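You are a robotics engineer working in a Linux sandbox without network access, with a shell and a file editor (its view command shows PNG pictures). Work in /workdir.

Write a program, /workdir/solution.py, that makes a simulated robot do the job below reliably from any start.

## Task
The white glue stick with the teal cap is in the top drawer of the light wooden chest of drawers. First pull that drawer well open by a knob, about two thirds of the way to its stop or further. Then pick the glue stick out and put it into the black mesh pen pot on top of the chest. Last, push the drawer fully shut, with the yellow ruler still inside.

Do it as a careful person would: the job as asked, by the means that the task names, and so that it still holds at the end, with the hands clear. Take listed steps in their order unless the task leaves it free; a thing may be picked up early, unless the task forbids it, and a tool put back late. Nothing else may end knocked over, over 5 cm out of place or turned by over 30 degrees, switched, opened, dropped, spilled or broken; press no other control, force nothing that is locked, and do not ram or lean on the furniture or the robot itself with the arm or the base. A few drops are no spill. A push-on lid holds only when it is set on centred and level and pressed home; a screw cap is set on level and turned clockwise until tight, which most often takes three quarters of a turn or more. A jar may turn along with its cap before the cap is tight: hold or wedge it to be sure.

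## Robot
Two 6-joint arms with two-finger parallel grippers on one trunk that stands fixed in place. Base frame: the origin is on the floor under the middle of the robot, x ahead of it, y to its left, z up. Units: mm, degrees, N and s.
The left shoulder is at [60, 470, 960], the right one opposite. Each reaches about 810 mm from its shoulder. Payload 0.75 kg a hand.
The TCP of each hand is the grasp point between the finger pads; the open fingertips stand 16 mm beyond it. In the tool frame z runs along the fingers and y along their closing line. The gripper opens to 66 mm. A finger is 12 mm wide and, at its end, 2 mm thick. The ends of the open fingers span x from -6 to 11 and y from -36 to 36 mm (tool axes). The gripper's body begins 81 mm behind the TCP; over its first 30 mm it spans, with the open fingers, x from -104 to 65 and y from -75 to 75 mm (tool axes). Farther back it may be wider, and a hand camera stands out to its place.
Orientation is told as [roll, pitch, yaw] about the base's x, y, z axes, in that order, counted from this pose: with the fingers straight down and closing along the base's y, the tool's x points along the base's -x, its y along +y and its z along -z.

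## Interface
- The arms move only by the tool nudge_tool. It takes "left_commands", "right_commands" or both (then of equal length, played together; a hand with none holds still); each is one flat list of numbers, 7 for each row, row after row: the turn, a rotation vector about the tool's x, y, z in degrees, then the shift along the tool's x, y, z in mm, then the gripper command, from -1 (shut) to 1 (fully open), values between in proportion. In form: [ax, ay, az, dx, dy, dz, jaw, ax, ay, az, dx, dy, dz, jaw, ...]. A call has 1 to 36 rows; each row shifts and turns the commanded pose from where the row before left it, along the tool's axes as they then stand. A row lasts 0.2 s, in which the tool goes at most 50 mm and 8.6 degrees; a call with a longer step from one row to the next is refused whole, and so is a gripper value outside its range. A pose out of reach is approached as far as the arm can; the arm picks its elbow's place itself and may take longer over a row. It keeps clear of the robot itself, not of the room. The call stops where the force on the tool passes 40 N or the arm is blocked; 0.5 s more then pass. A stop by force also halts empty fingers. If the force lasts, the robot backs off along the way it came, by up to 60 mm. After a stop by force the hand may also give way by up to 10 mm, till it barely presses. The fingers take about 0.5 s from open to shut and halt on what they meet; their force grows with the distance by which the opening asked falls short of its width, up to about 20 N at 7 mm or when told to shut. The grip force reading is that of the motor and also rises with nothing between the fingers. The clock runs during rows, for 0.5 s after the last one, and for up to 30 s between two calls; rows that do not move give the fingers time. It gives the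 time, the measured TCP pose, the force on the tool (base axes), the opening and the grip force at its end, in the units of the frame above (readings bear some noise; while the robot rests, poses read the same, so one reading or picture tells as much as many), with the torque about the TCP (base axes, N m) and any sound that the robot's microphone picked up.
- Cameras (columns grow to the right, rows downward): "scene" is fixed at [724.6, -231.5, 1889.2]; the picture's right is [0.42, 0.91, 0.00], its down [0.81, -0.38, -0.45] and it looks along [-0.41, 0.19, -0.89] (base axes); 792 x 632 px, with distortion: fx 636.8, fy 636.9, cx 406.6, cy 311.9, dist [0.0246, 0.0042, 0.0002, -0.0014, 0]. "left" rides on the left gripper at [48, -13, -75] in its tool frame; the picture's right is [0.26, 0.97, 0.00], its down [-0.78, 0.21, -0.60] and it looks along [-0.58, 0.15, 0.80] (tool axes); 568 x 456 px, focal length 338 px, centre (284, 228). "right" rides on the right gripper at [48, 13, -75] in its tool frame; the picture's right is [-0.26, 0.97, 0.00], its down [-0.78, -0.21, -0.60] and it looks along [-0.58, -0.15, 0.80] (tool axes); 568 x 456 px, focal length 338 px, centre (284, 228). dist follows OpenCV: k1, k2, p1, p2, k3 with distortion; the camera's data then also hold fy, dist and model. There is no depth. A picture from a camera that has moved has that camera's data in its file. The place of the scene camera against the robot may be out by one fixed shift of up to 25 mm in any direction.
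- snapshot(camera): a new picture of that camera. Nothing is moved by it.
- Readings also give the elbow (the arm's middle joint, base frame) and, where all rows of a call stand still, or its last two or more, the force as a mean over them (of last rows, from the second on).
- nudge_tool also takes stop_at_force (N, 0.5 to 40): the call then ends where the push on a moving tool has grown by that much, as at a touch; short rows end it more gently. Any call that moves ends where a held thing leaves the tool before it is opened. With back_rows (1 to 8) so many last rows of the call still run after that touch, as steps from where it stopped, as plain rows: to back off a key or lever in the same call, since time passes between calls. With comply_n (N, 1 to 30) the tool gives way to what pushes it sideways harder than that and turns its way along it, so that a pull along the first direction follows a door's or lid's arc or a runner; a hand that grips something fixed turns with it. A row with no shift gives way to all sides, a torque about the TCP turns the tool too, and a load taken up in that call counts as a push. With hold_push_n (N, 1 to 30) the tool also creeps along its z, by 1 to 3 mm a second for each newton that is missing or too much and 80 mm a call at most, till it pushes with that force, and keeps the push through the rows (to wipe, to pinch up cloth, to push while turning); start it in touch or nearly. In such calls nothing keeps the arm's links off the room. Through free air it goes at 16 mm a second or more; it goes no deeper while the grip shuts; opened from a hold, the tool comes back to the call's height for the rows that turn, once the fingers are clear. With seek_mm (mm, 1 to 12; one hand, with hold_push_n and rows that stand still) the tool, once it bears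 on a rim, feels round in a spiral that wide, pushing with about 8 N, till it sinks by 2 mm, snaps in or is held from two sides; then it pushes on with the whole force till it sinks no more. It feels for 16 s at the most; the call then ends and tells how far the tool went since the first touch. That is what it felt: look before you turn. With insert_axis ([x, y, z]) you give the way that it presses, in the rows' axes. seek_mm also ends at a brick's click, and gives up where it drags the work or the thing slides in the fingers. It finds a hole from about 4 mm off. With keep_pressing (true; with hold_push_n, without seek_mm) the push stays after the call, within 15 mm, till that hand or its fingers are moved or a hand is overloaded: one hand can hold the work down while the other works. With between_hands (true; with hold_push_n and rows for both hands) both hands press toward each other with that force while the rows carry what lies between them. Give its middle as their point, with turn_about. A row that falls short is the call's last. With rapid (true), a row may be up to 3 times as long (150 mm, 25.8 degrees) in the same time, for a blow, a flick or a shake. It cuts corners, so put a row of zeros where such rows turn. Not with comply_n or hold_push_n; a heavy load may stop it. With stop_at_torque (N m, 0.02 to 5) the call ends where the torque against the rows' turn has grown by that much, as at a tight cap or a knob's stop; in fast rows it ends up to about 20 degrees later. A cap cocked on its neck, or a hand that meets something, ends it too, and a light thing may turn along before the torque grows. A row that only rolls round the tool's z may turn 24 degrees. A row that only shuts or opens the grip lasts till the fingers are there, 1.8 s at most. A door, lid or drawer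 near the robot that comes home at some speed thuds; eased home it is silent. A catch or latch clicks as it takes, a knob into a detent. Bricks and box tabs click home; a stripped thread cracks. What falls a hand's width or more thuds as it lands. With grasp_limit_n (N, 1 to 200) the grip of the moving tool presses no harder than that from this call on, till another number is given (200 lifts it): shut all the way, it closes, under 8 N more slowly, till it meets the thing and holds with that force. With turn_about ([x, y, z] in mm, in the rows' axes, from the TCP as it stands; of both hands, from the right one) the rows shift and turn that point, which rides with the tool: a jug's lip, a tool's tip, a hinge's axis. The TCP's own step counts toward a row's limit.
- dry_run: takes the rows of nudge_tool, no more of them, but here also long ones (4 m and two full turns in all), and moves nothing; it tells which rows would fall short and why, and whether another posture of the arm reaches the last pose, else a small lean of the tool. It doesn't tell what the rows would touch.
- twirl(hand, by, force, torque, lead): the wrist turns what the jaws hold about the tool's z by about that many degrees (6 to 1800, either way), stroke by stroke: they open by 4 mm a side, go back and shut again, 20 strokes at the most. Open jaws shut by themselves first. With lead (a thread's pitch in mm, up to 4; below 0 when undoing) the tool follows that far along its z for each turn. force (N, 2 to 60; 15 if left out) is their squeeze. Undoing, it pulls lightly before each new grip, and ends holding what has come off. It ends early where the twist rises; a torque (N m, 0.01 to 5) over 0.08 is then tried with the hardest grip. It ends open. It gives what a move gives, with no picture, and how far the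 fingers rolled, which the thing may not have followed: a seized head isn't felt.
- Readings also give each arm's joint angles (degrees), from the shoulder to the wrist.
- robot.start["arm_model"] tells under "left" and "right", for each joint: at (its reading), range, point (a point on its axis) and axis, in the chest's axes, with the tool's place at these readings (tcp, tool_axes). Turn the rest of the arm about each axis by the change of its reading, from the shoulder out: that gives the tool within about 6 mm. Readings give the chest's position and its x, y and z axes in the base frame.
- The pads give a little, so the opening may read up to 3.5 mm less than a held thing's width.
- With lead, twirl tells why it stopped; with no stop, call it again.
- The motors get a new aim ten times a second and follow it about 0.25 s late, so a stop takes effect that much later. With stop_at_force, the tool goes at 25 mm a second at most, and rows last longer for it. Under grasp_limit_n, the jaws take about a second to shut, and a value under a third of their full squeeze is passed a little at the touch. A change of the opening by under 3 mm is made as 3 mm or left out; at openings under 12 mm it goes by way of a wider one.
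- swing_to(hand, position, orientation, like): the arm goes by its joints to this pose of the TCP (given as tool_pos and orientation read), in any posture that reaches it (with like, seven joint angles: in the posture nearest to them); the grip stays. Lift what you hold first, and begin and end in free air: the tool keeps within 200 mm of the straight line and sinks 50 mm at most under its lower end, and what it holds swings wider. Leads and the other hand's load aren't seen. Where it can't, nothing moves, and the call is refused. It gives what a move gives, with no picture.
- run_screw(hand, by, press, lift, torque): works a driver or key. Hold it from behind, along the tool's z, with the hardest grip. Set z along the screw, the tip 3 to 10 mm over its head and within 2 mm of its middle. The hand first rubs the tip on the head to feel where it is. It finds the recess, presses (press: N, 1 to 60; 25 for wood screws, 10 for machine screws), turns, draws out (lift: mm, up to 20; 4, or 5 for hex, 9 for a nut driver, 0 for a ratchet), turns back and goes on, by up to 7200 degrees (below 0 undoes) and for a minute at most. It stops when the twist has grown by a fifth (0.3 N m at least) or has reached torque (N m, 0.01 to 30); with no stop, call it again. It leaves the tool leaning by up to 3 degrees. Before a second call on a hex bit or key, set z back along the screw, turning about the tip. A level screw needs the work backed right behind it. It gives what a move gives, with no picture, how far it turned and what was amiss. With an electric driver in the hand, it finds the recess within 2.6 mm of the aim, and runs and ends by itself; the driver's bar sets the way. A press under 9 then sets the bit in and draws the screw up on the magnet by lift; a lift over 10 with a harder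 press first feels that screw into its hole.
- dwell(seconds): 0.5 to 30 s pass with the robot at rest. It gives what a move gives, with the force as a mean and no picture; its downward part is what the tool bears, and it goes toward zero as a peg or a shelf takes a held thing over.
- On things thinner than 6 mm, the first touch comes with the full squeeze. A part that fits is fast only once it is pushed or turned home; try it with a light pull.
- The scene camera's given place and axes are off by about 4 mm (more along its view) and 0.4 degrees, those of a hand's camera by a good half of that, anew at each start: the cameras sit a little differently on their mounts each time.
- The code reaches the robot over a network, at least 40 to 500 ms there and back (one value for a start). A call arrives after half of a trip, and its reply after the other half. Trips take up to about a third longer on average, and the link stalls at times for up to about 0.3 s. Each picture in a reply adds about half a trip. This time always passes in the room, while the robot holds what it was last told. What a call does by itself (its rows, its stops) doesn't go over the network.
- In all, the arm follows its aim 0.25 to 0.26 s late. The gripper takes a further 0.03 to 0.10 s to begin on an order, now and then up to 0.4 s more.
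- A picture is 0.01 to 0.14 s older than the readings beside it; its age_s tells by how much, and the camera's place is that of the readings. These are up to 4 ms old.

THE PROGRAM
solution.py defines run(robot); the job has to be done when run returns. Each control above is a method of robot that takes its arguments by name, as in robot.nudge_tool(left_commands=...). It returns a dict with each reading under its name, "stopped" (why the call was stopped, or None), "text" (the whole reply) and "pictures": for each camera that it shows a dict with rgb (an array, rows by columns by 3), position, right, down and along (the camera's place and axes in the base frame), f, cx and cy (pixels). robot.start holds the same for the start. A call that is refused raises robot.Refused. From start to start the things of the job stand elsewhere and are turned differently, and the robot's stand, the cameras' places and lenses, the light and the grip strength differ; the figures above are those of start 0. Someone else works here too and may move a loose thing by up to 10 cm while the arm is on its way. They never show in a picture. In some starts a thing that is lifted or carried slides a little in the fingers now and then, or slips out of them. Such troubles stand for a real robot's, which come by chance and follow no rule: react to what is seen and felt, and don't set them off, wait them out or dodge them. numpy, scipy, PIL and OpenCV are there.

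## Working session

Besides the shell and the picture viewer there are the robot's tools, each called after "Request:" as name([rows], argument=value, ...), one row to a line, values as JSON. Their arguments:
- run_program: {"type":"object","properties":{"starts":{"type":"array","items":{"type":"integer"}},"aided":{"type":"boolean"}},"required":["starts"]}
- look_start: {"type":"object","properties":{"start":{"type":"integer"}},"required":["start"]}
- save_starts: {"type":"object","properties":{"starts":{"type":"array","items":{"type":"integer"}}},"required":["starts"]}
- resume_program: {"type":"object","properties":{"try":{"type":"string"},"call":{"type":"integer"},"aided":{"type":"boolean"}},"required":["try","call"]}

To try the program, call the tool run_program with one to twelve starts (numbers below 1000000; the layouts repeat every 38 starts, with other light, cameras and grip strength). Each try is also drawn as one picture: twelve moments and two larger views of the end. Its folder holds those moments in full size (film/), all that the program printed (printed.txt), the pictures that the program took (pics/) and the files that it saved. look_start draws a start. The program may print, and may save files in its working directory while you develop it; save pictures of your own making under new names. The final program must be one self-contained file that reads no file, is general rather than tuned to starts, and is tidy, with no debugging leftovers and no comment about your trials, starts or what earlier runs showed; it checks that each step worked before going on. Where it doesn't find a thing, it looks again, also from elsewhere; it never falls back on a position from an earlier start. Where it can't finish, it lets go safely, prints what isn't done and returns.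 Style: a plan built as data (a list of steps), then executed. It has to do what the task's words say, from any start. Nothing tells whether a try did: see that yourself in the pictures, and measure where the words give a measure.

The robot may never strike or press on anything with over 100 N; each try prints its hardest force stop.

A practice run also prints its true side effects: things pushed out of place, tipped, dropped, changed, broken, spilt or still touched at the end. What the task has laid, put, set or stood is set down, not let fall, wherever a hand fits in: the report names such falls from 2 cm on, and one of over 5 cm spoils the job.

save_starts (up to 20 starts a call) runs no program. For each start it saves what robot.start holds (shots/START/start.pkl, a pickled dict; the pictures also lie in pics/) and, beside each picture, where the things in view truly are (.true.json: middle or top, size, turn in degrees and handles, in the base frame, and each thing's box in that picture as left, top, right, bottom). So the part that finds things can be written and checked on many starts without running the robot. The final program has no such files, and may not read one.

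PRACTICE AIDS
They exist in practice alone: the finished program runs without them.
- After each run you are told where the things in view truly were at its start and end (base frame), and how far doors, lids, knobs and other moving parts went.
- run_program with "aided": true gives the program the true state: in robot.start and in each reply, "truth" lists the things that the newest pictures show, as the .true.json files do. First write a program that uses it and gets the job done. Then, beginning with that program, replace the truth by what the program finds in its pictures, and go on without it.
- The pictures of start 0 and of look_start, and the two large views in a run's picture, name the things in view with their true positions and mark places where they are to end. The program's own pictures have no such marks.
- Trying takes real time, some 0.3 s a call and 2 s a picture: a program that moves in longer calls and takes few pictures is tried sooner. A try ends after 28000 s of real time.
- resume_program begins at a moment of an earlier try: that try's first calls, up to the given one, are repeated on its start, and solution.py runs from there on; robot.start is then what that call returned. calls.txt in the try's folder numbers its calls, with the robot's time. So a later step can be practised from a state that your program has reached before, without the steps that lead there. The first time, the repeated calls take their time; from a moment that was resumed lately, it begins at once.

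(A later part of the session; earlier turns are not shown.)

```bash
cd /workdir && ls && wc -l src/*.py && cat build.sh && cat src/10_head.py
```

```text
base.py
build.sh
devlog.py
ds.py
dv.py
ed.py
fit.py
fits4.pkl
kin.py
lib.py
mont.py
offs.py
ov.py
pics
probe1.py
probe2.py
runs
shots
sm.sh
solution.py
src
src_ctx3
src_ctx4
src_ctx5
start0
startfits.pkl
t1.py
t10.py
t11.py
t12.py
t13.py
t14.py
t15.py
t16.py
t17.py
t18.py
t19.py
t2.py
t20.py
t21.py
t3.py
t30.py
t31.py
t32.py
t33.py
t34.py
t35.py
t36.py
t37.py
t38.py
t39.py
t4.py
t40.py
t41.py
t42.py
t5.py
t50.py
t51.py
t52.py
t53.py
t6.py
t60.py
t61.py
t7.py
t8.py
t9.py
tab.py
tp1.py
tp2.py
tp3.py
tp4.py
tv1.py
v
  286 src/10_head.py
  367 src/20_vision.py
  388 src/30_arm.py
  160 src/35_plans.py
  391 src/40_job.py
   39 src/90_run.py
 1631 total
#!/bin/bash
# build.sh [dev]
cd /workdir
python3 - "$1" <<'PY'
import glob,sys
s='\n\n\n'.join(open(f).read().strip('\n') for f in sorted(glob.glob('src/*.py')))+'\n'
if sys.argv[1]=='dev': s+='\n\n'+open('devlog.py').read()
open('solution.py','w').write(s);compile(s,'solution.py','exec');print(len(s.splitlines()),'lines')
PY
"""Open the top drawer, move the glue stick from it into the pen pot, and shut the drawer.

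Places are kept in the chest's frame: its origin is on the floor, midway under the two knobs of the
shut top drawer; u points the way the drawers open, v to the right of someone facing them, z up.
The arms truly stand a few degrees off their readings, so every picture from a hand is first matched
to an edge model of the chest. That gives the joints' errors and the drawer's opening.
Units: mm, degrees and N.
"""
import collections
import functools
import itertools

import cv2
import numpy as np
from scipy.optimize import least_squares
from scipy.sparse.csgraph import dijkstra
from scipy.spatial.distance import cdist
from scipy.spatial.transform import Rotation

OUT, SIDEWAYS, UP = np.eye(3)

# The chest of drawers.
TOP_FRONT, TOP_BACK, TOP_HALF, TOP_UNDER, TOP_Z = -9.0, -459.0, 400.0, 882.0, 900.0
FACE_U, FACE_BACK, FACE_HALF, FACE_LOW, FACE_HIGH = -23.0, -41.0, 387.0, 693.0, 876.0
BOX_HALF, BOX_WALL, BOX_FLOOR, BOX_RIM, BOX_BACK = 359.0, 12.0, 730.0, 846.0, -420.0
KNOB_V, KNOB_RADIUS, DRAWER_TRAVEL, DRAWER_FORCE = 201.0, 17.0, 343.0, 18.0
KNOB_PROFILE = [(-3.0, 16.2), (1.7, KNOB_RADIUS), (7.2, 13.2)]
KNOB_HEIGHTS, SEAM_HEIGHTS = (786.0, 597.0, 395.0, 181.0), (694.0, 500.0, 290.0, 72.0)

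# The pen pot and the glue stick.
POT_RADIUS, POT_BAND, POT_FLOOR, POT_RIM = 40.0, 6.0, 905.0, 998.0
STICK_LENGTH, STICK_RADIUS, CAP_LENGTH = 97.0, 12.2, 38.0

# The robot: the plate that carries the arms (base frame), and the hands (tool frame).
PLATE = np.array([[-242.0, -600.0, 773.0], [174.0, 600.0, 835.0]])
JAW_MAX, TIP_Z = 66.0, 16.0

# A picture shows the chest, or a near stick, where about so many points of its outline lie on edges.
GOOD_MATCH, GOOD_STICK_MATCH = 20, 15


class Failure(Exception):
    """A step that did not work and cannot be mended."""


# ---------------------------------------------------------------- geometry

def unit(vectors):
    return vectors / np.linalg.norm(vectors, axis=-1, keepdims=True)


def dot(vectors, others):
    return np.einsum("...i,...i", vectors, others)


def about(axis, degrees):
    """Rotation matrices about coordinate axis 0, 1 or 2, for one angle or an array of them."""
    angle = np.radians(degrees)
    i, j = (axis + 1) % 3, (axis + 2) % 3
    matrix = np.zeros(np.shape(angle) + (3, 3))
    matrix[..., axis, axis] = 1
    matrix[..., i, i] = matrix[..., j, j] = np.cos(angle)
    matrix[..., j, i] = np.sin(angle)
    matrix[..., i, j] = -np.sin(angle)
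    return matrix


def spin(vector):
    return Rotation.from_rotvec(vector, degrees=True).as_matrix()


def spin_of(matrix):
    return Rotation.from_matrix(matrix).as_rotvec(degrees=True)


def turned(matrices, vectors):
    return np.einsum("...ij,...j->...i", matrices, vectors)


def hand_axes(closing, pointing):
    """Tool axes, as columns, from the fingers' closing line and the way they point."""
    closing, pointing = np.broadcast_arrays(closing, pointing)
    return np.stack([np.cross(closing, pointing), closing, pointing], -1)


def straight(start, end, count):
    """Poses along a straight line, without the first."""
    share = np.arange(1, count + 1)[:, None] / count
    return start[0] + share * (end[0] - start[0]), start[1] @ spin(share * spin_of(start[1].T @ end[1]))


def combinations(*ranges):
    """Every choice of one number from each range, as rows."""
    return np.array(list(itertools.product(*ranges)), float)


def circle(centre, axis, radius, count=40):
    first = unit(np.cross(axis, UP if abs(axis[2]) < 0.9 else OUT))
    angle = np.linspace(0, 2 * np.pi, count, endpoint=False)[:, None]
    return centre + radius * (np.cos(angle) * first + np.sin(angle) * np.cross(axis, first))


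def line(start, end, step=4.0):
    return np.linspace(start, end, max(3, int(np.linalg.norm(np.subtract(end, start)) / step)))


def box_distance(points, boxes):
    """How far points are from the nearest of one or more boxes; below 0 inside."""
    parts, least = np.ascontiguousarray(np.moveaxis(points, -1, 0), np.float32), np.float32(np.inf)
    for box in np.reshape(boxes, (-1, 2, 3)).astype(np.float32):
        x, y, z = (np.maximum(low - part, part - high) for part, low, high in zip(parts, *box))
        outside = np.sqrt(np.maximum(x, 0) ** 2 + np.maximum(y, 0) ** 2 + np.maximum(z, 0) ** 2)
        least = np.minimum(least, outside + np.minimum(np.maximum(np.maximum(x, y), z), 0))
    return least


def segment_distance(points, start, end):
    along = end - start
    share = np.clip(dot(points - start, along) / dot(along, along), 0, 1)
    apart = points - start - share[..., None] * along
    return np.sqrt(dot(apart, apart))


def hidden(points, eye, boxes):
    """Which points lie behind one of the boxes, as seen from the eye."""
    if not len(boxes):
        return np.zeros(len(points), bool)
    ray = (eye - points)[:, None] + 1e-9
    low = (boxes[:, 0] + 0.7 - points[:, None]) / ray
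    high = (boxes[:, 1] - 0.7 - points[:, None]) / ray
    enter, leave = np.minimum(low, high).max(2), np.maximum(low, high).min(2)
    return ((enter < leave) & (leave > 0) & (enter < 1)).any(1)


# ---------------------------------------------------------------- shapes

class Outline:
    """The edges of a thing as points with their directions, and the boxes that may hide them."""

    def __init__(self, points, tangents, boxes):
        self.points, self.tangents, self.boxes = points, tangents, boxes

    @classmethod
    def of(cls, curves, boxes=()):
        return cls(np.vstack(curves), unit(np.vstack([np.gradient(curve, axis=0) for curve in curves])), boxes)


def silhouette(eye, centre, axis, profile, count=80):
    """The contour of a convex turned body, whose profile lists places along the axis with their radii."""
    sight = unit(centre - eye)
    normals = circle(np.zeros(3), sight, 1, 72)
    radial = unit(normals - np.outer(normals @ axis, axis) + 1e-9)
    corners = np.array([centre - eye + height * axis + radius * radial for height, radius in profile])
    outermost = ((corners * normals).sum(-1) / (corners @ sight)).argmax(0)
    loop = corners[outermost, np.arange(len(normals))][[*range(len(normals)), 0]]
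    run = np.append(0, np.cumsum(np.linalg.norm(np.diff(loop / (loop @ sight)[:, None], axis=0), axis=1)))
    return eye + np.column_stack([np.interp(np.arange(count) / count * run[-1], run, part) for part in loop.T])


def chest_frame(place):
    """Origin and axes, in the base frame, of a chest that stands at (x, y, heading)."""
    return np.array([place[0], place[1], 0]), about(2, place[2])


def knob_centres(opening):
    """The middles of the knobs' heads, from the top left one on."""
    return np.array([(opening * (z == KNOB_HEIGHTS[0]), v, z) for z in KNOB_HEIGHTS for v in (-KNOB_V, KNOB_V)])


def chest_boxes(opening):
    back = FACE_BACK + opening
    return np.array([
        [(TOP_BACK, -TOP_HALF, TOP_UNDER), (TOP_FRONT, TOP_HALF, TOP_Z)],
        [(TOP_BACK, -FACE_HALF, 0), (FACE_U, FACE_HALF, SEAM_HEIGHTS[0])],
        [(TOP_BACK, -FACE_HALF, 0), (FACE_BACK, -BOX_HALF, TOP_UNDER)],
        [(TOP_BACK, BOX_HALF, 0), (FACE_BACK, FACE_HALF, TOP_UNDER)],
        [(back, -FACE_HALF, FACE_LOW), (FACE_U + opening, FACE_HALF, FACE_HIGH)],
        [(BOX_BACK, -BOX_HALF, BOX_FLOOR - 20), (back, BOX_HALF, BOX_FLOOR)],
        [(back - BOX_WALL, -BOX_HALF, BOX_FLOOR), (back, BOX_HALF, BOX_RIM)],
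        [(BOX_BACK + opening, -BOX_HALF, BOX_FLOOR), (BOX_BACK + BOX_WALL + opening, BOX_HALF, BOX_RIM)],
        [(BOX_BACK, -BOX_HALF, BOX_FLOOR), (back, BOX_WALL - BOX_HALF, BOX_RIM)],
        [(BOX_BACK, BOX_HALF - BOX_WALL, BOX_FLOOR), (back, BOX_HALF, BOX_RIM)],
    ])


class ChestOutline:
    """The chest's edges as seen from near the eye, with the top drawer at about this opening."""

    def __init__(self, eye, opening):
        def across(u, half, z):
            return line((u, -half, z), (u, half, z))

        knobs = [silhouette(eye, centre, OUT, KNOB_PROFILE) for centre in knob_centres(opening)]
        fixed = knobs[2:] + [across(FACE_U, FACE_HALF, z) for z in SEAM_HEIGHTS[:0:-1]]
        fixed += [across(u, TOP_HALF, z) for u, z in ((TOP_FRONT, TOP_Z), (TOP_FRONT, TOP_UNDER), (TOP_BACK, TOP_Z))]
        moving = [knob - opening * OUT for knob in knobs[:2]]
        moving += [across(u, FACE_HALF, z) for u, z in ((FACE_U, FACE_HIGH), (FACE_U, FACE_LOW), (FACE_BACK, FACE_HIGH))]
        front, back, inner = FACE_BACK - BOX_WALL, BOX_BACK + BOX_WALL, BOX_HALF - BOX_WALL
        moving += [across(u, inner, z) for u, z in ((FACE_BACK, BOX_RIM), (front, BOX_RIM), (front, BOX_FLOOR), (back, BOX_FLOOR))]
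        for side in (-1, 1):
            top, face = side * TOP_HALF, side * FACE_HALF
            fixed += [line((TOP_FRONT, top, TOP_Z), (TOP_BACK, top, TOP_Z)),
                      line((TOP_FRONT, top, TOP_Z), (TOP_FRONT, top, TOP_UNDER), 2),
                      line((FACE_U, face, SEAM_HEIGHTS[-1]), (FACE_U, face, SEAM_HEIGHTS[0]))]
            moving += [line((FACE_U, face, FACE_LOW), (FACE_U, face, FACE_HIGH)),
                       line((FACE_U, face, FACE_HIGH), (FACE_BACK, face, FACE_HIGH), 2)]
            moving += [line((front, side * v, z), (back, side * v, z))
                       for v, z in ((BOX_HALF, BOX_RIM), (inner, BOX_RIM), (inner, BOX_FLOOR))]
        self.shut = Outline.of(fixed + moving)
        self.slide = np.outer(np.arange(len(self.shut.points)) >= sum(map(len, fixed)), OUT)

    def at(self, opening):
        return Outline(self.shut.points + opening * self.slide, self.shut.tangents, chest_boxes(opening))


def plate_outline(eye):
    """The edges at which the robot's plate stands against the floor."""
    (x0, y0, z0), (x1, y1, z1) = PLATE
    corners = [(x0, y0), (x1, y0), (x1, y1), (x0, y1)]
    edges = [line((*corners[k - 1], z), (*corners[k], z), 8) for k in range(4) for z in (z0, z1)]
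    return Outline.of([edge for edge in edges if hidden(2 * edge - eye, eye, PLATE[None]).mean() < 0.5])


def pot_outline(centre):
    return Outline.of([circle(np.array([*centre, z]), UP, POT_RADIUS, 90) for z in (TOP_Z, POT_RIM)])


def standing_stick(spot, level):
    """A stick is given by its two ends: the top of its cap, and its foot."""
    return np.array([(*spot[:2], level + STICK_LENGTH), (*spot[:2], level)])


def lying_stick(cap_and_heading, level):
    u, v, heading = cap_and_heading
    return (u, v, level + STICK_RADIUS) + np.outer((0, STICK_LENGTH) - np.array(CAP_LENGTH / 2), about(2, heading)[:, 0])


def is_standing(stick):
    return stick[0, 2] - stick[1, 2] > STICK_LENGTH / 2


def in_drawer(stick):
    return stick[1, 2] < BOX_RIM


def stick_contour(eye, stick, length=STICK_LENGTH):
    """The contour of so much of a stick, counted from the top of its cap."""
    profile = [(0, 3.7), (0.9, 9.8), (1.6, 11.5), (3.3, STICK_RADIUS), (length, STICK_RADIUS)]
    return silhouette(eye, stick[0], unit(stick[1] - stick[0]), profile, 120)


def stick_outline(eye, stick, boxes=()):
    """The contour of a stick, and the near side of the line where its cap ends."""
    axis = unit(stick[1] - stick[0])
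    side, angle = unit(np.cross(axis, eye - stick[0])), np.linspace(-1.1, 1.1, 24)[:, None]
    seam = stick[0] + CAP_LENGTH * axis + STICK_RADIUS * (np.cos(angle) * np.cross(side, axis) + np.sin(angle) * side)
    return Outline.of([stick_contour(eye, stick), seam], boxes)


def finger_section(z, width):
    """Corners of the finger on the tool's +y side, cut across at z."""
    back = min(TIP_Z - z, 64)
    return np.array([(x, width / 2 + y, z) for x in (-1.1 - 0.38 * back, 8.7 + 0.24 * back)
                     for y in (0, 2 + 0.42 * min(back, 48))])


def finger_outline():
    """The edges of the open fingers that a hand's camera sees against the room."""
    corner = (-1.1, 33.0, 16.0)
    edges = [(corner, (7.4, 33.2, 16.4)), (corner, (-18.3, 37.7, -31.7)), ((8.5, 35.1, 16.0), (14.0, 46.2, -10.6))]
    return Outline.of([line(*edge, 1)[1:] * (1, side, 1) for edge in edges for side in (-1, 1)])


@functools.cache
def hand_spheres(width):
    """Spheres that cover a hand with a safety margin, which is least at the fingertips."""
    parts = [(finger_section(z, width) * (1, side, 1), 1 + (TIP_Z - z) / 16)
             for z in (TIP_Z, 8, 0, -8, -16, -24, -34, -46, -62) for side in (-1, 1)]
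    parts += [(combinations((-18, 22), range(-70, 71, 20), (-86,)), 14),
              (combinations((-98, -70), (-15, 15), (-103, -125)), 20),
              (combinations((54,), (-13, 13), (-81,)), 19),
              (combinations((-45, 0), (-15, 15), (-115,)), 30),
              (combinations((0,), (0,), (-140, -170, -200)), 45)]
    return np.vstack([p for p, _ in parts]), np.concatenate([np.full(len(p), float(r)) for p, r in parts])
```

```bash
cd /workdir && cat src/40_job.py src/90_run.py
```

```text
# ---------------------------------------------------------------- the job

WELL_OPEN, FIRST_OPENING, SHUT = 240.0, 275.0, 3.0
# The worth below which a plan is worth bettering, and that which a second pick costs.
POOR, RELAY_COST = -36.0, 20.0


class Job:
    """The steps of the task, and the checks that go with them."""

    def __init__(self, robot):
        self.robot, self.room = robot, Room()
        self.arms = [Arm(robot, side, self.room) for side in ("left", "right")]
        self.arms[0].other, self.arms[1].other = self.arms[::-1]
        self.pictures, self.scene_belief = robot.start["pictures"], None
        self.widest, self.stalls = DRAWER_TRAVEL, 0
        self.picked_at, self.floor_view, self.hidden_pot = None, None, None

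    # Looking.

    def snapshot(self, camera):
        return self.robot.snapshot(camera=camera)["pictures"][camera]

    def scene_picture(self, raw, camera):
        """A picture of the scene camera, in which the arms are left out."""
        covered = np.zeros(raw["rgb"].shape[:2], np.uint8)
        for arm in self.arms:
            centres, radii = arm.spheres(arm.joints, arm.width)
            sizes = (radii + arm.margin(arm.joints) / 2) * raw["f"] / camera.depth(centres)
            for pixel, size in zip(camera.project(centres).astype(int).tolist(), sizes):
                cv2.circle(covered, pixel, int(np.clip(size, 1, 500)), 1, -1)
        return Picture(raw["rgb"], 1 - covered.astype(np.float32))

    def look_over(self, raw=None):
        """A view from the scene camera; it also corrects the drawer's opening."""
        raw, room = raw or self.snapshot("scene"), self.room
        told = Camera.of(raw)

        def camera(numbers):
            return told.nudged(numbers).inside(*chest_frame(numbers[6:]))

        expected = camera(self.scene_belief.mean)
        chest = ChestOutline(expected.place, room.opening)
        match = EdgeMatch(self.scene_picture(raw, expected), lambda numbers: (camera(numbers), chest.at(numbers[9])),
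                          self.scene_belief.joined([room.opening], [room.opening_spread + 2]), 900)
        if match.score < GOOD_MATCH:
            return View(expected, match.picture)
        room.note_opening(match.belief.mean[9], np.sqrt(match.belief.cov[9, 9]) + 1)
        return View(camera(match.belief.mean), match.picture)

    def view_of(self, arm, target, distance, slope=50):
        """A view of a point by a hand's camera, from about this far and this steeply, or None."""
        heading, tilt, roll = combinations(range(0, 360, 15), range(-30, 76, 15), range(-60, 61, 30)).T
        axes = about(2, heading) @ about(1, -tilt) @ about(2, roll) @ np.diag([-1, 1, -1])
        mount = arm.mount()
        eye = target - distance * axes @ unit(mount.axes[2] - 0.25 * mount.axes[1])
        pose = eye - axes @ mount.place, axes
        joints = arm.solve(*pose)
        fit = (arm.ease(pose, arm.width) > 5) & ~hidden(np.tile(target, (len(eye), 1)), eye, chest_boxes(self.room.opening))
        if fit.any():
            fit[fit] = arm.clearance(joints[fit], other_joints=arm.HOME) > arm.margin(arm.joints) + 10
        if not fit.any():
            return None
        cost = np.linalg.norm((joints - arm.joints) * (1, 1, 1, 0.5, 0.5, 0.5), axis=1) + 3 * np.abs(
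            np.degrees(np.arcsin(unit(eye - target)[:, 2])) - slope)
        self.park(arm.other)
        arm.travel(joints[np.where(fit, cost, np.inf).argmin()])
        return arm.look()

    def close_views(self, targets):
        """Views of targets, each with a distance and a slope, by the nearer hand that gets there."""
        for target, distance, slope in targets:
            shoulders = self.room.from_base(np.array([arm.linkage.shoulder for arm in self.arms]))
            for nearest in np.argsort(np.linalg.norm(shoulders - target, axis=1)):
                if view := self.view_of(self.arms[nearest], np.array(target, float), distance, slope):
                    yield view
                    break

    def views_around(self, targets):
        """Views of more and more places: from the scene camera, then from the hands."""
        yield self.look_over()
        if any([self.park(arm) for arm in self.arms]):
            yield self.look_over()
        yield from self.close_views(targets)

    def see_pot(self, view):
        """Notes where a view shows the pot, and tells whether it does."""
        spot = find_pot(view, self.room.pot) if view and view.sure else None
        if spot is not None:
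            self.room.pot = spot
        return spot is not None

    def see_stick(self, view):
        """Notes where a view shows the stick, and tells whether it does."""
        room = self.room
        guesses = [(quality + 0.1 * is_standing(stick), stick) for quality, stick in stick_guesses(view, room.opening)
                   if room.has_place_for(stick) and (in_drawer(stick) or self.picked_at is not None)]
        quality, stick = max(guesses, key=lambda guess: guess[0], default=(0, None))
        if quality > 0.6:
            room.stick = sharpened(view, [stick], (5, 5, 4), 2, 4, chest_boxes(room.opening))[1]
        return quality > 0.6

    # Finding things.

    def find_chest(self):
        """Places the chest by the scene picture; the hands' pictures decide between the likely places."""
        pictures, room = self.pictures, self.room
        told = Camera.of(pictures["scene"])
        room.origin, room.axes = np.zeros(3), np.eye(3)
        picture, plate = self.scene_picture(pictures["scene"], told), plate_outline(told.place)
        mounted = EdgeMatch(picture, lambda change: (told.nudged(change), plate), Belief.around(0, [0.3] * 3 + [11] * 3))

        def match_near(place):
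            shut = ChestOutline(told.inside(*chest_frame(place)).place, 0).at(0)
            return EdgeMatch(picture, lambda x: (told.nudged(x).inside(*chest_frame(x[6:])), shut),
                             mounted.belief.joined(place, [15, 15, 2]))

        for arm in self.arms:
            arm.calibrate_mount(pictures[arm.side])
        rough = [match_near(guess) for guess in chest_guesses(told.nudged(mounted.belief.mean), picture)]
        ranked = []
        for match in sorted(rough, key=lambda match: -match.score):
            place = match.belief.mean[6:]
            if len(ranked) < 4 and all((np.abs(place - other.mean[6:]) > (30, 30, 3)).any() for _, other in ranked):
                match = match_near(place)
                room.origin, room.axes = chest_frame(match.belief.mean[6:])
                seen = [arm.match(pictures[arm.side], arm.belief).score for arm in self.arms]
                ranked.append((match.score + np.maximum(seen, 0).sum(), match.belief))
        score, belief = max(ranked, key=lambda entry: entry[0])
        if score < 4 * GOOD_MATCH:
            for arm in self.arms:
                arm.send(arm.linkage.between(arm.aim, arm.aim - (0, 4, 0, 0, 4, 0), 15))
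            self.pictures = {camera: self.snapshot(camera) for camera in pictures}
            raise Failure("the pictures do not show it")
        room.origin, room.axes = chest_frame(belief.mean[6:])
        self.scene_belief, self.widest = belief, room.widest_opening()
        for arm in self.arms:
            arm.look(pictures[arm.side])

    def find_pot(self):
        if not any(map(self.see_pot, self.views_around([((-100, v, TOP_Z), 420, 60) for v in (-250, 0, 250)]))):
            raise Failure("the pictures do not show it")

    def find_stick(self):
        self.room.stick = None
        front = self.room.opening + FACE_BACK
        places = [(u, v, 800, slope) for u, slope in ((front / 2, 65), (-80, 25)) for v in (-200, 200)]
        if self.picked_at is not None:
            places += [(*self.room.pot, TOP_Z, 65)]
        if not any(map(self.see_stick, self.views_around([(place[:3], 380, place[3]) for place in places]))):
            if self.room.opening < self.widest - 25:
                self.pull_to(self.widest - 12)
            raise Failure("the pictures do not show it")

    # The drawer.

    def park(self, arm):
        """Takes an arm home; tells whether it had to move."""
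        if away := not arm.is_home():
            arm.travel(arm.HOME)
        return away

    def grip_knob(self, arm, knob, axes):
        def hold(back):
            return backed(knob_pose(knob, self.room.opening, axes), back)

        self.park(arm.other)
        arm.grip(JAW_MAX)
        if arm.doubt(arm.solve(*hold(STAND_OFF))) > 14:
            self.view_of(arm, knob_centres(self.room.opening)[knob], 300)
        arm.travel(arm.solve(*hold(STAND_OFF)))
        for back, within in ((35, 3), (0, 1.5)):
            if not arm.look().sure and back:
                raise Failure("the hand's camera does not show the chest")
            arm.slide(*hold(back), pace=8, within=within)
        arm.grip(0)
        if not arm.holds(KNOB_RADIUS):
            raise Failure("the fingers missed the knob")

    def drag(self, arm, goal, overrun):
        """Moves the held drawer to an opening and slowly on by overrun. Tells whether it met a stop there."""
        room, way = self.room, np.sign(goal - self.room.opening)
        (track, axes), gliding, lag_in_glide, halts = arm.pose(arm.aim), False, ARM_GIVE + 10, 0
        room.opening_spread = np.hypot(room.opening_spread, 0.04 * (goal - room.opening) + 3 * way)
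        while (left := way * (goal - room.opening)) > 4 - overrun and halts < 3:
            hand, step = arm.pose()[0], np.clip(left - 22, 8, 50)
            along = arm.pose(arm.aim)[0][0] + way * np.linspace(0, step, 3 + int(step / (7 if step > 15 else 3)))[1:]
            lead = way * arm.give(DRAWER_FORCE * OUT)
            path = arm.solve(np.column_stack([along, track[1] + lead[1] * np.minimum((along - hand[0]) / lead[0], 1),
                                              np.full(len(along), track[2])]), axes)
            if arm.linkage.slack(path).min() < -6:
                return False
            went = arm.send(path, **({"stop_at_force": 15} if gliding and overrun and left < 25 else {}))
            moved, lag = way * (arm.pose()[0][0] - hand[0]), way * (arm.pose(arm.aim)[0][0] - arm.pose()[0][0])
            room.opening += way * moved
            gliding, halts = went and moved > 0.6 * step, halts + (not went)
            lag_in_glide = lag if gliding else lag_in_glide
            if not arm.holds(KNOB_RADIUS):
                room.opening_spread = 25.0
            if not arm.holds(KNOB_RADIUS) or lag > lag_in_glide + 16 or not went and left - moved < 12:
                return left - moved < 25
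        return False

    def stroke(self, goal, overrun):
        """Takes the drawer by a knob as near to an opening as one hold allows. Tells whether it met a stop there."""
        arm, knob, axes, reach = plan_stroke(self.arms, self.room.opening, goal)
        self.grip_knob(arm, knob, axes)
        stopped = self.drag(arm, reach, overrun * (reach == goal))
        arm.relax()
        arm.grip(JAW_MAX)
        arm.slide(*backed(arm.pose(), 45))
        arm.withdraw()
        if not arm.look().sure:
            self.look_over()
        return stopped and reach == goal

    def pull_to(self, goal):
        """Opens the drawer so far, or till it meets the robot or its stop."""
        self.room.stick = None
        for _ in range(3):
            if goal >= self.widest:
                if self.stroke(max(self.widest, self.room.opening + 5), overrun=35):
                    self.widest, self.stalls = self.room.opening, self.stalls + 1
                    return
            elif self.room.opening < goal - 15:
                self.stroke(goal, overrun=0)

    def open_drawer(self):
        self.pull_to(FIRST_OPENING if self.widest < WELL_OPEN + 25 else min(FIRST_OPENING, self.widest - 20))

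    def is_open(self):
        """Where the robot's plate is in the drawer's way, less will do once it has stalled there."""
        return self.room.opening > WELL_OPEN - 18 * min(self.stalls, 2)

    def shut_drawer(self):
        self.stroke(0.0, overrun=20)

    def is_shut(self):
        return self.is_in_pot() and self.room.opening < SHUT

    # The glue stick.

    def free_spots(self):
        """Spots on the drawer's floor, clear of its walls, on which the last view of it shows nothing."""
        room, view = self.room, self.floor_view
        spots = combinations(np.arange(room.opening + FACE_BACK - 70, 40, -35), range(-270, 271, 45), (BOX_FLOOR,))
        return [spot[:2] for spot in spots[bare(view, spots, chest_boxes(room.opening))]]

    def choose_grasp(self, stick):
        """The best grasp of a stick for taking it to the pot, at once or by a second pick, and its worth."""
        planner, grasps = Planner(self.arms, self.room.pot), grasps_of(self.arms, stick)
        grasp, worth = best_grasp(grasps, planner.into_pot)
        if worth < POOR and grasps:
            relays = planner.relays(self.free_spots())
            return max((grasp, worth), best_grasp(grasps[:60], lambda grasp: plan_relay(
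                grasp.arm, grasp.load, relays)[0] - RELAY_COST), key=lambda choice: choice[1])
        return grasp, worth

    def pick(self):
        room = self.room
        if any([self.park(arm) for arm in self.arms]) or self.floor_view is None:
            self.floor_view = self.look_over()
        grasp, worth = self.choose_grasp(room.stick)
        if worth < POOR and in_drawer(room.stick) and room.opening < self.widest - 12 and not self.stalls:
            opening, stick = room.opening, room.stick
            room.opening, room.stick = self.widest, stick + (self.widest - opening) * OUT
            wider = self.choose_grasp(room.stick)[1]
            room.opening, room.stick = opening, stick
            if grasp is None or wider > worth + 6:
                self.floor_view = None
                return self.pull_to(self.widest)
        if grasp is None:
            any(self.see_stick(view) for view in self.close_views([(room.stick.mean(0), 260, 50)]))
            raise Failure("there is no room for the hand round it")
        self.take(grasp)

    def take(self, grasp):
        arm, room, planned = grasp.arm, self.room, self.room.stick

        def follow(view):
            """Tells whether the view shows the stick where it was planned for."""
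            score, stick = sharpened(view, [room.stick], (4, 4, 4), 2, 4, chest_boxes(room.opening))
            seen = self.see_stick(view)
            if np.abs(room.stick - planned).max() > 20:
                raise Failure("it is no longer where it was")
            if score > GOOD_STICK_MATCH and not seen:
                room.stick = stick
            return seen or score > GOOD_STICK_MATCH

        arm.grip(JAW_MAX)
        if view := self.view_of(arm, np.linspace(*planned, 6)[1], 240):
            follow(view)
        grasp = Grasp(arm, grasp.width, grasp.depth, grasp.angle, room.stick)
        if np.isinf(grasp.worth):
            raise Failure("seen from close by, there is no room for that grasp")
        arm.grip(grasp.width)
        arm.travel(arm.solve(*backed(grasp.pose(room.stick), STAND_OFF)))
        for back, within in ((35, 3), (0, 2), (0, 2)):
            if not follow(arm.look()) and back:
                room.stick = None
                raise Failure("the hand's camera does not show it")
            place, axes = backed(grasp.pose(room.stick), back)
            if np.linalg.norm(place - arm.pose()[0]) > within:
                arm.slide(place, axes, pace=6, within=within)
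        arm.grip(0)
        if not arm.holds(STICK_RADIUS):
            raise Failure("the fingers missed it")
        self.picked_at, arm.load, room.holder, room.stick = room.stick, grasp.load, arm, None
        arm.look()
        arm.withdraw()

    def put(self):
        arm, room = self.room.holder, self.room
        view = arm.look()
        if not (self.see_pot(self.look_over()) or self.see_pot(view)):
            self.find_pot()
        worth, way = plan_into_pot(arm, arm.load, room.pot)
        if worth < POOR:
            relay_worth, spot = plan_relay(arm, arm.load, Planner(self.arms, room.pot).relays(self.free_spots()))
            if relay_worth - RELAY_COST > worth:
                return self.stand_on_floor(arm, spot)
        if np.isinf(worth):
            raise Failure("the pot is out of reach")
        arm.travel(arm.solve(*way(arm.load, room.pot)[0]))
        view = arm.look()
        if not (self.see_pot(self.look_over()) or self.see_pot(view)):
            # The arm may be hiding it: it counts as there once it shows at the same spot with the arm away.
            if self.hidden_pot is None or np.linalg.norm(room.pot - self.hidden_pot) > 6:
                self.hidden_pot = room.pot
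                return self.park(arm)
        self.set_down(arm, way(arm.load, room.pot), RELEASE_WIDTH, within=4)
        self.park(arm)
        self.find_pot()
        self.find_stick()

    def stand_on_floor(self, arm, spot):
        worth, way = plan_onto_floor(arm, arm.load, spot)
        if np.isinf(worth):
            raise Failure("there is no room to set it down")
        arm.travel(arm.solve(*way(arm.load)[0]))
        arm.look()
        self.set_down(arm, way(arm.load), PICK_WIDTHS[1], within=6)
        self.find_stick()

    def set_down(self, arm, way, width, within):
        """Takes the load from the first pose down to the second, opens the fingers so wide and draws back."""
        if arm.ease((np.array([pose[0] for pose in way]), np.array([pose[1] for pose in way])), width,
                    ignore=["load"]).min() < LEAST_EASE - 1:
            raise Failure("things have shifted, and the way down is no longer free")
        arm.slide(*way[0], within=6)
        arm.slide(*way[1], pace=6, within=within)
        place, axes = arm.pose()
        self.room.stick, self.room.holder, arm.load = place + arm.load @ axes.T, None, None
        arm.grip(width)
        arm.withdraw()

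    def is_in_pot(self):
        return self.room.in_pot(self.room.stick)

    # Ending and mending.

    def clear_hands(self):
        for arm in self.arms:
            self.park(arm)
        view = self.look_over()
        self.see_pot(view)
        self.see_stick(view)

    def is_done(self):
        return self.is_shut() and all(arm.is_home() for arm in self.arms)

    def recover(self):
        """Frees the hands after a step that went wrong; a stick that is still held stays held."""
        room = self.room
        try:
            for arm in self.arms if self.scene_belief else []:
                if arm.load is None and arm.jaw == -1:
                    arm.relax()
                    arm.grip(min(JAW_MAX, max(RELEASE_WIDTH, arm.width + 20)))
                    room.opening_spread += 3
                arm.withdraw()
        finally:
            if room.holder and room.holder.load is None:
                room.holder = None

    def give_up(self):
        """Stands a stick that is still held where it came from, and takes the arms home."""
        if self.room.holder:
            self.stand_on_floor(self.room.holder, self.picked_at[1, :2])
        for arm in self.arms if self.scene_belief else []:
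            self.park(arm)
# ---------------------------------------------------------------- the plan

Step = collections.namedtuple("Step", "name act is_done")
PLAN = [
    Step("find the chest of drawers", Job.find_chest, lambda job: job.scene_belief is not None),
    Step("find the pen pot", Job.find_pot, lambda job: job.room.pot is not None),
    Step("pull the drawer well open", Job.open_drawer, Job.is_open),
    Step("find the glue stick", Job.find_stick, lambda job: job.room.stick is not None),
    Step("pick the glue stick out", Job.pick, lambda job: job.room.holder is not None),
    Step("put the glue stick into the pen pot", Job.put, Job.is_in_pot),
    Step("push the drawer fully shut", Job.shut_drawer, Job.is_shut),
    Step("take the hands clear", Job.clear_hands, Job.is_done),
]
MOST_TRIES = 7


def steps_left(job):
    """The steps after the last one whose result holds; so a mishap leads back to the step that mends it."""
    return PLAN[max((k + 1 for k, step in enumerate(PLAN) if step.is_done(job)), default=0):]


def run(robot):
    job, tries = Job(robot), collections.Counter()

    def attempt(name, act):
        try:
            act(job)
        except (Failure, robot.Refused) as failure:
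            print(f"{name}: {failure}")
            return False
        return True

    while (left := steps_left(job)) and tries[left[0]] < MOST_TRIES:
        tries[left[0]] += 1
        if not attempt(left[0].name, left[0].act):
            attempt("free the hands", Job.recover)
    if left:
        attempt("let go", Job.give_up)
    print("Not done: " + "; ".join(step.name for step in left) if left else "Done.")
```

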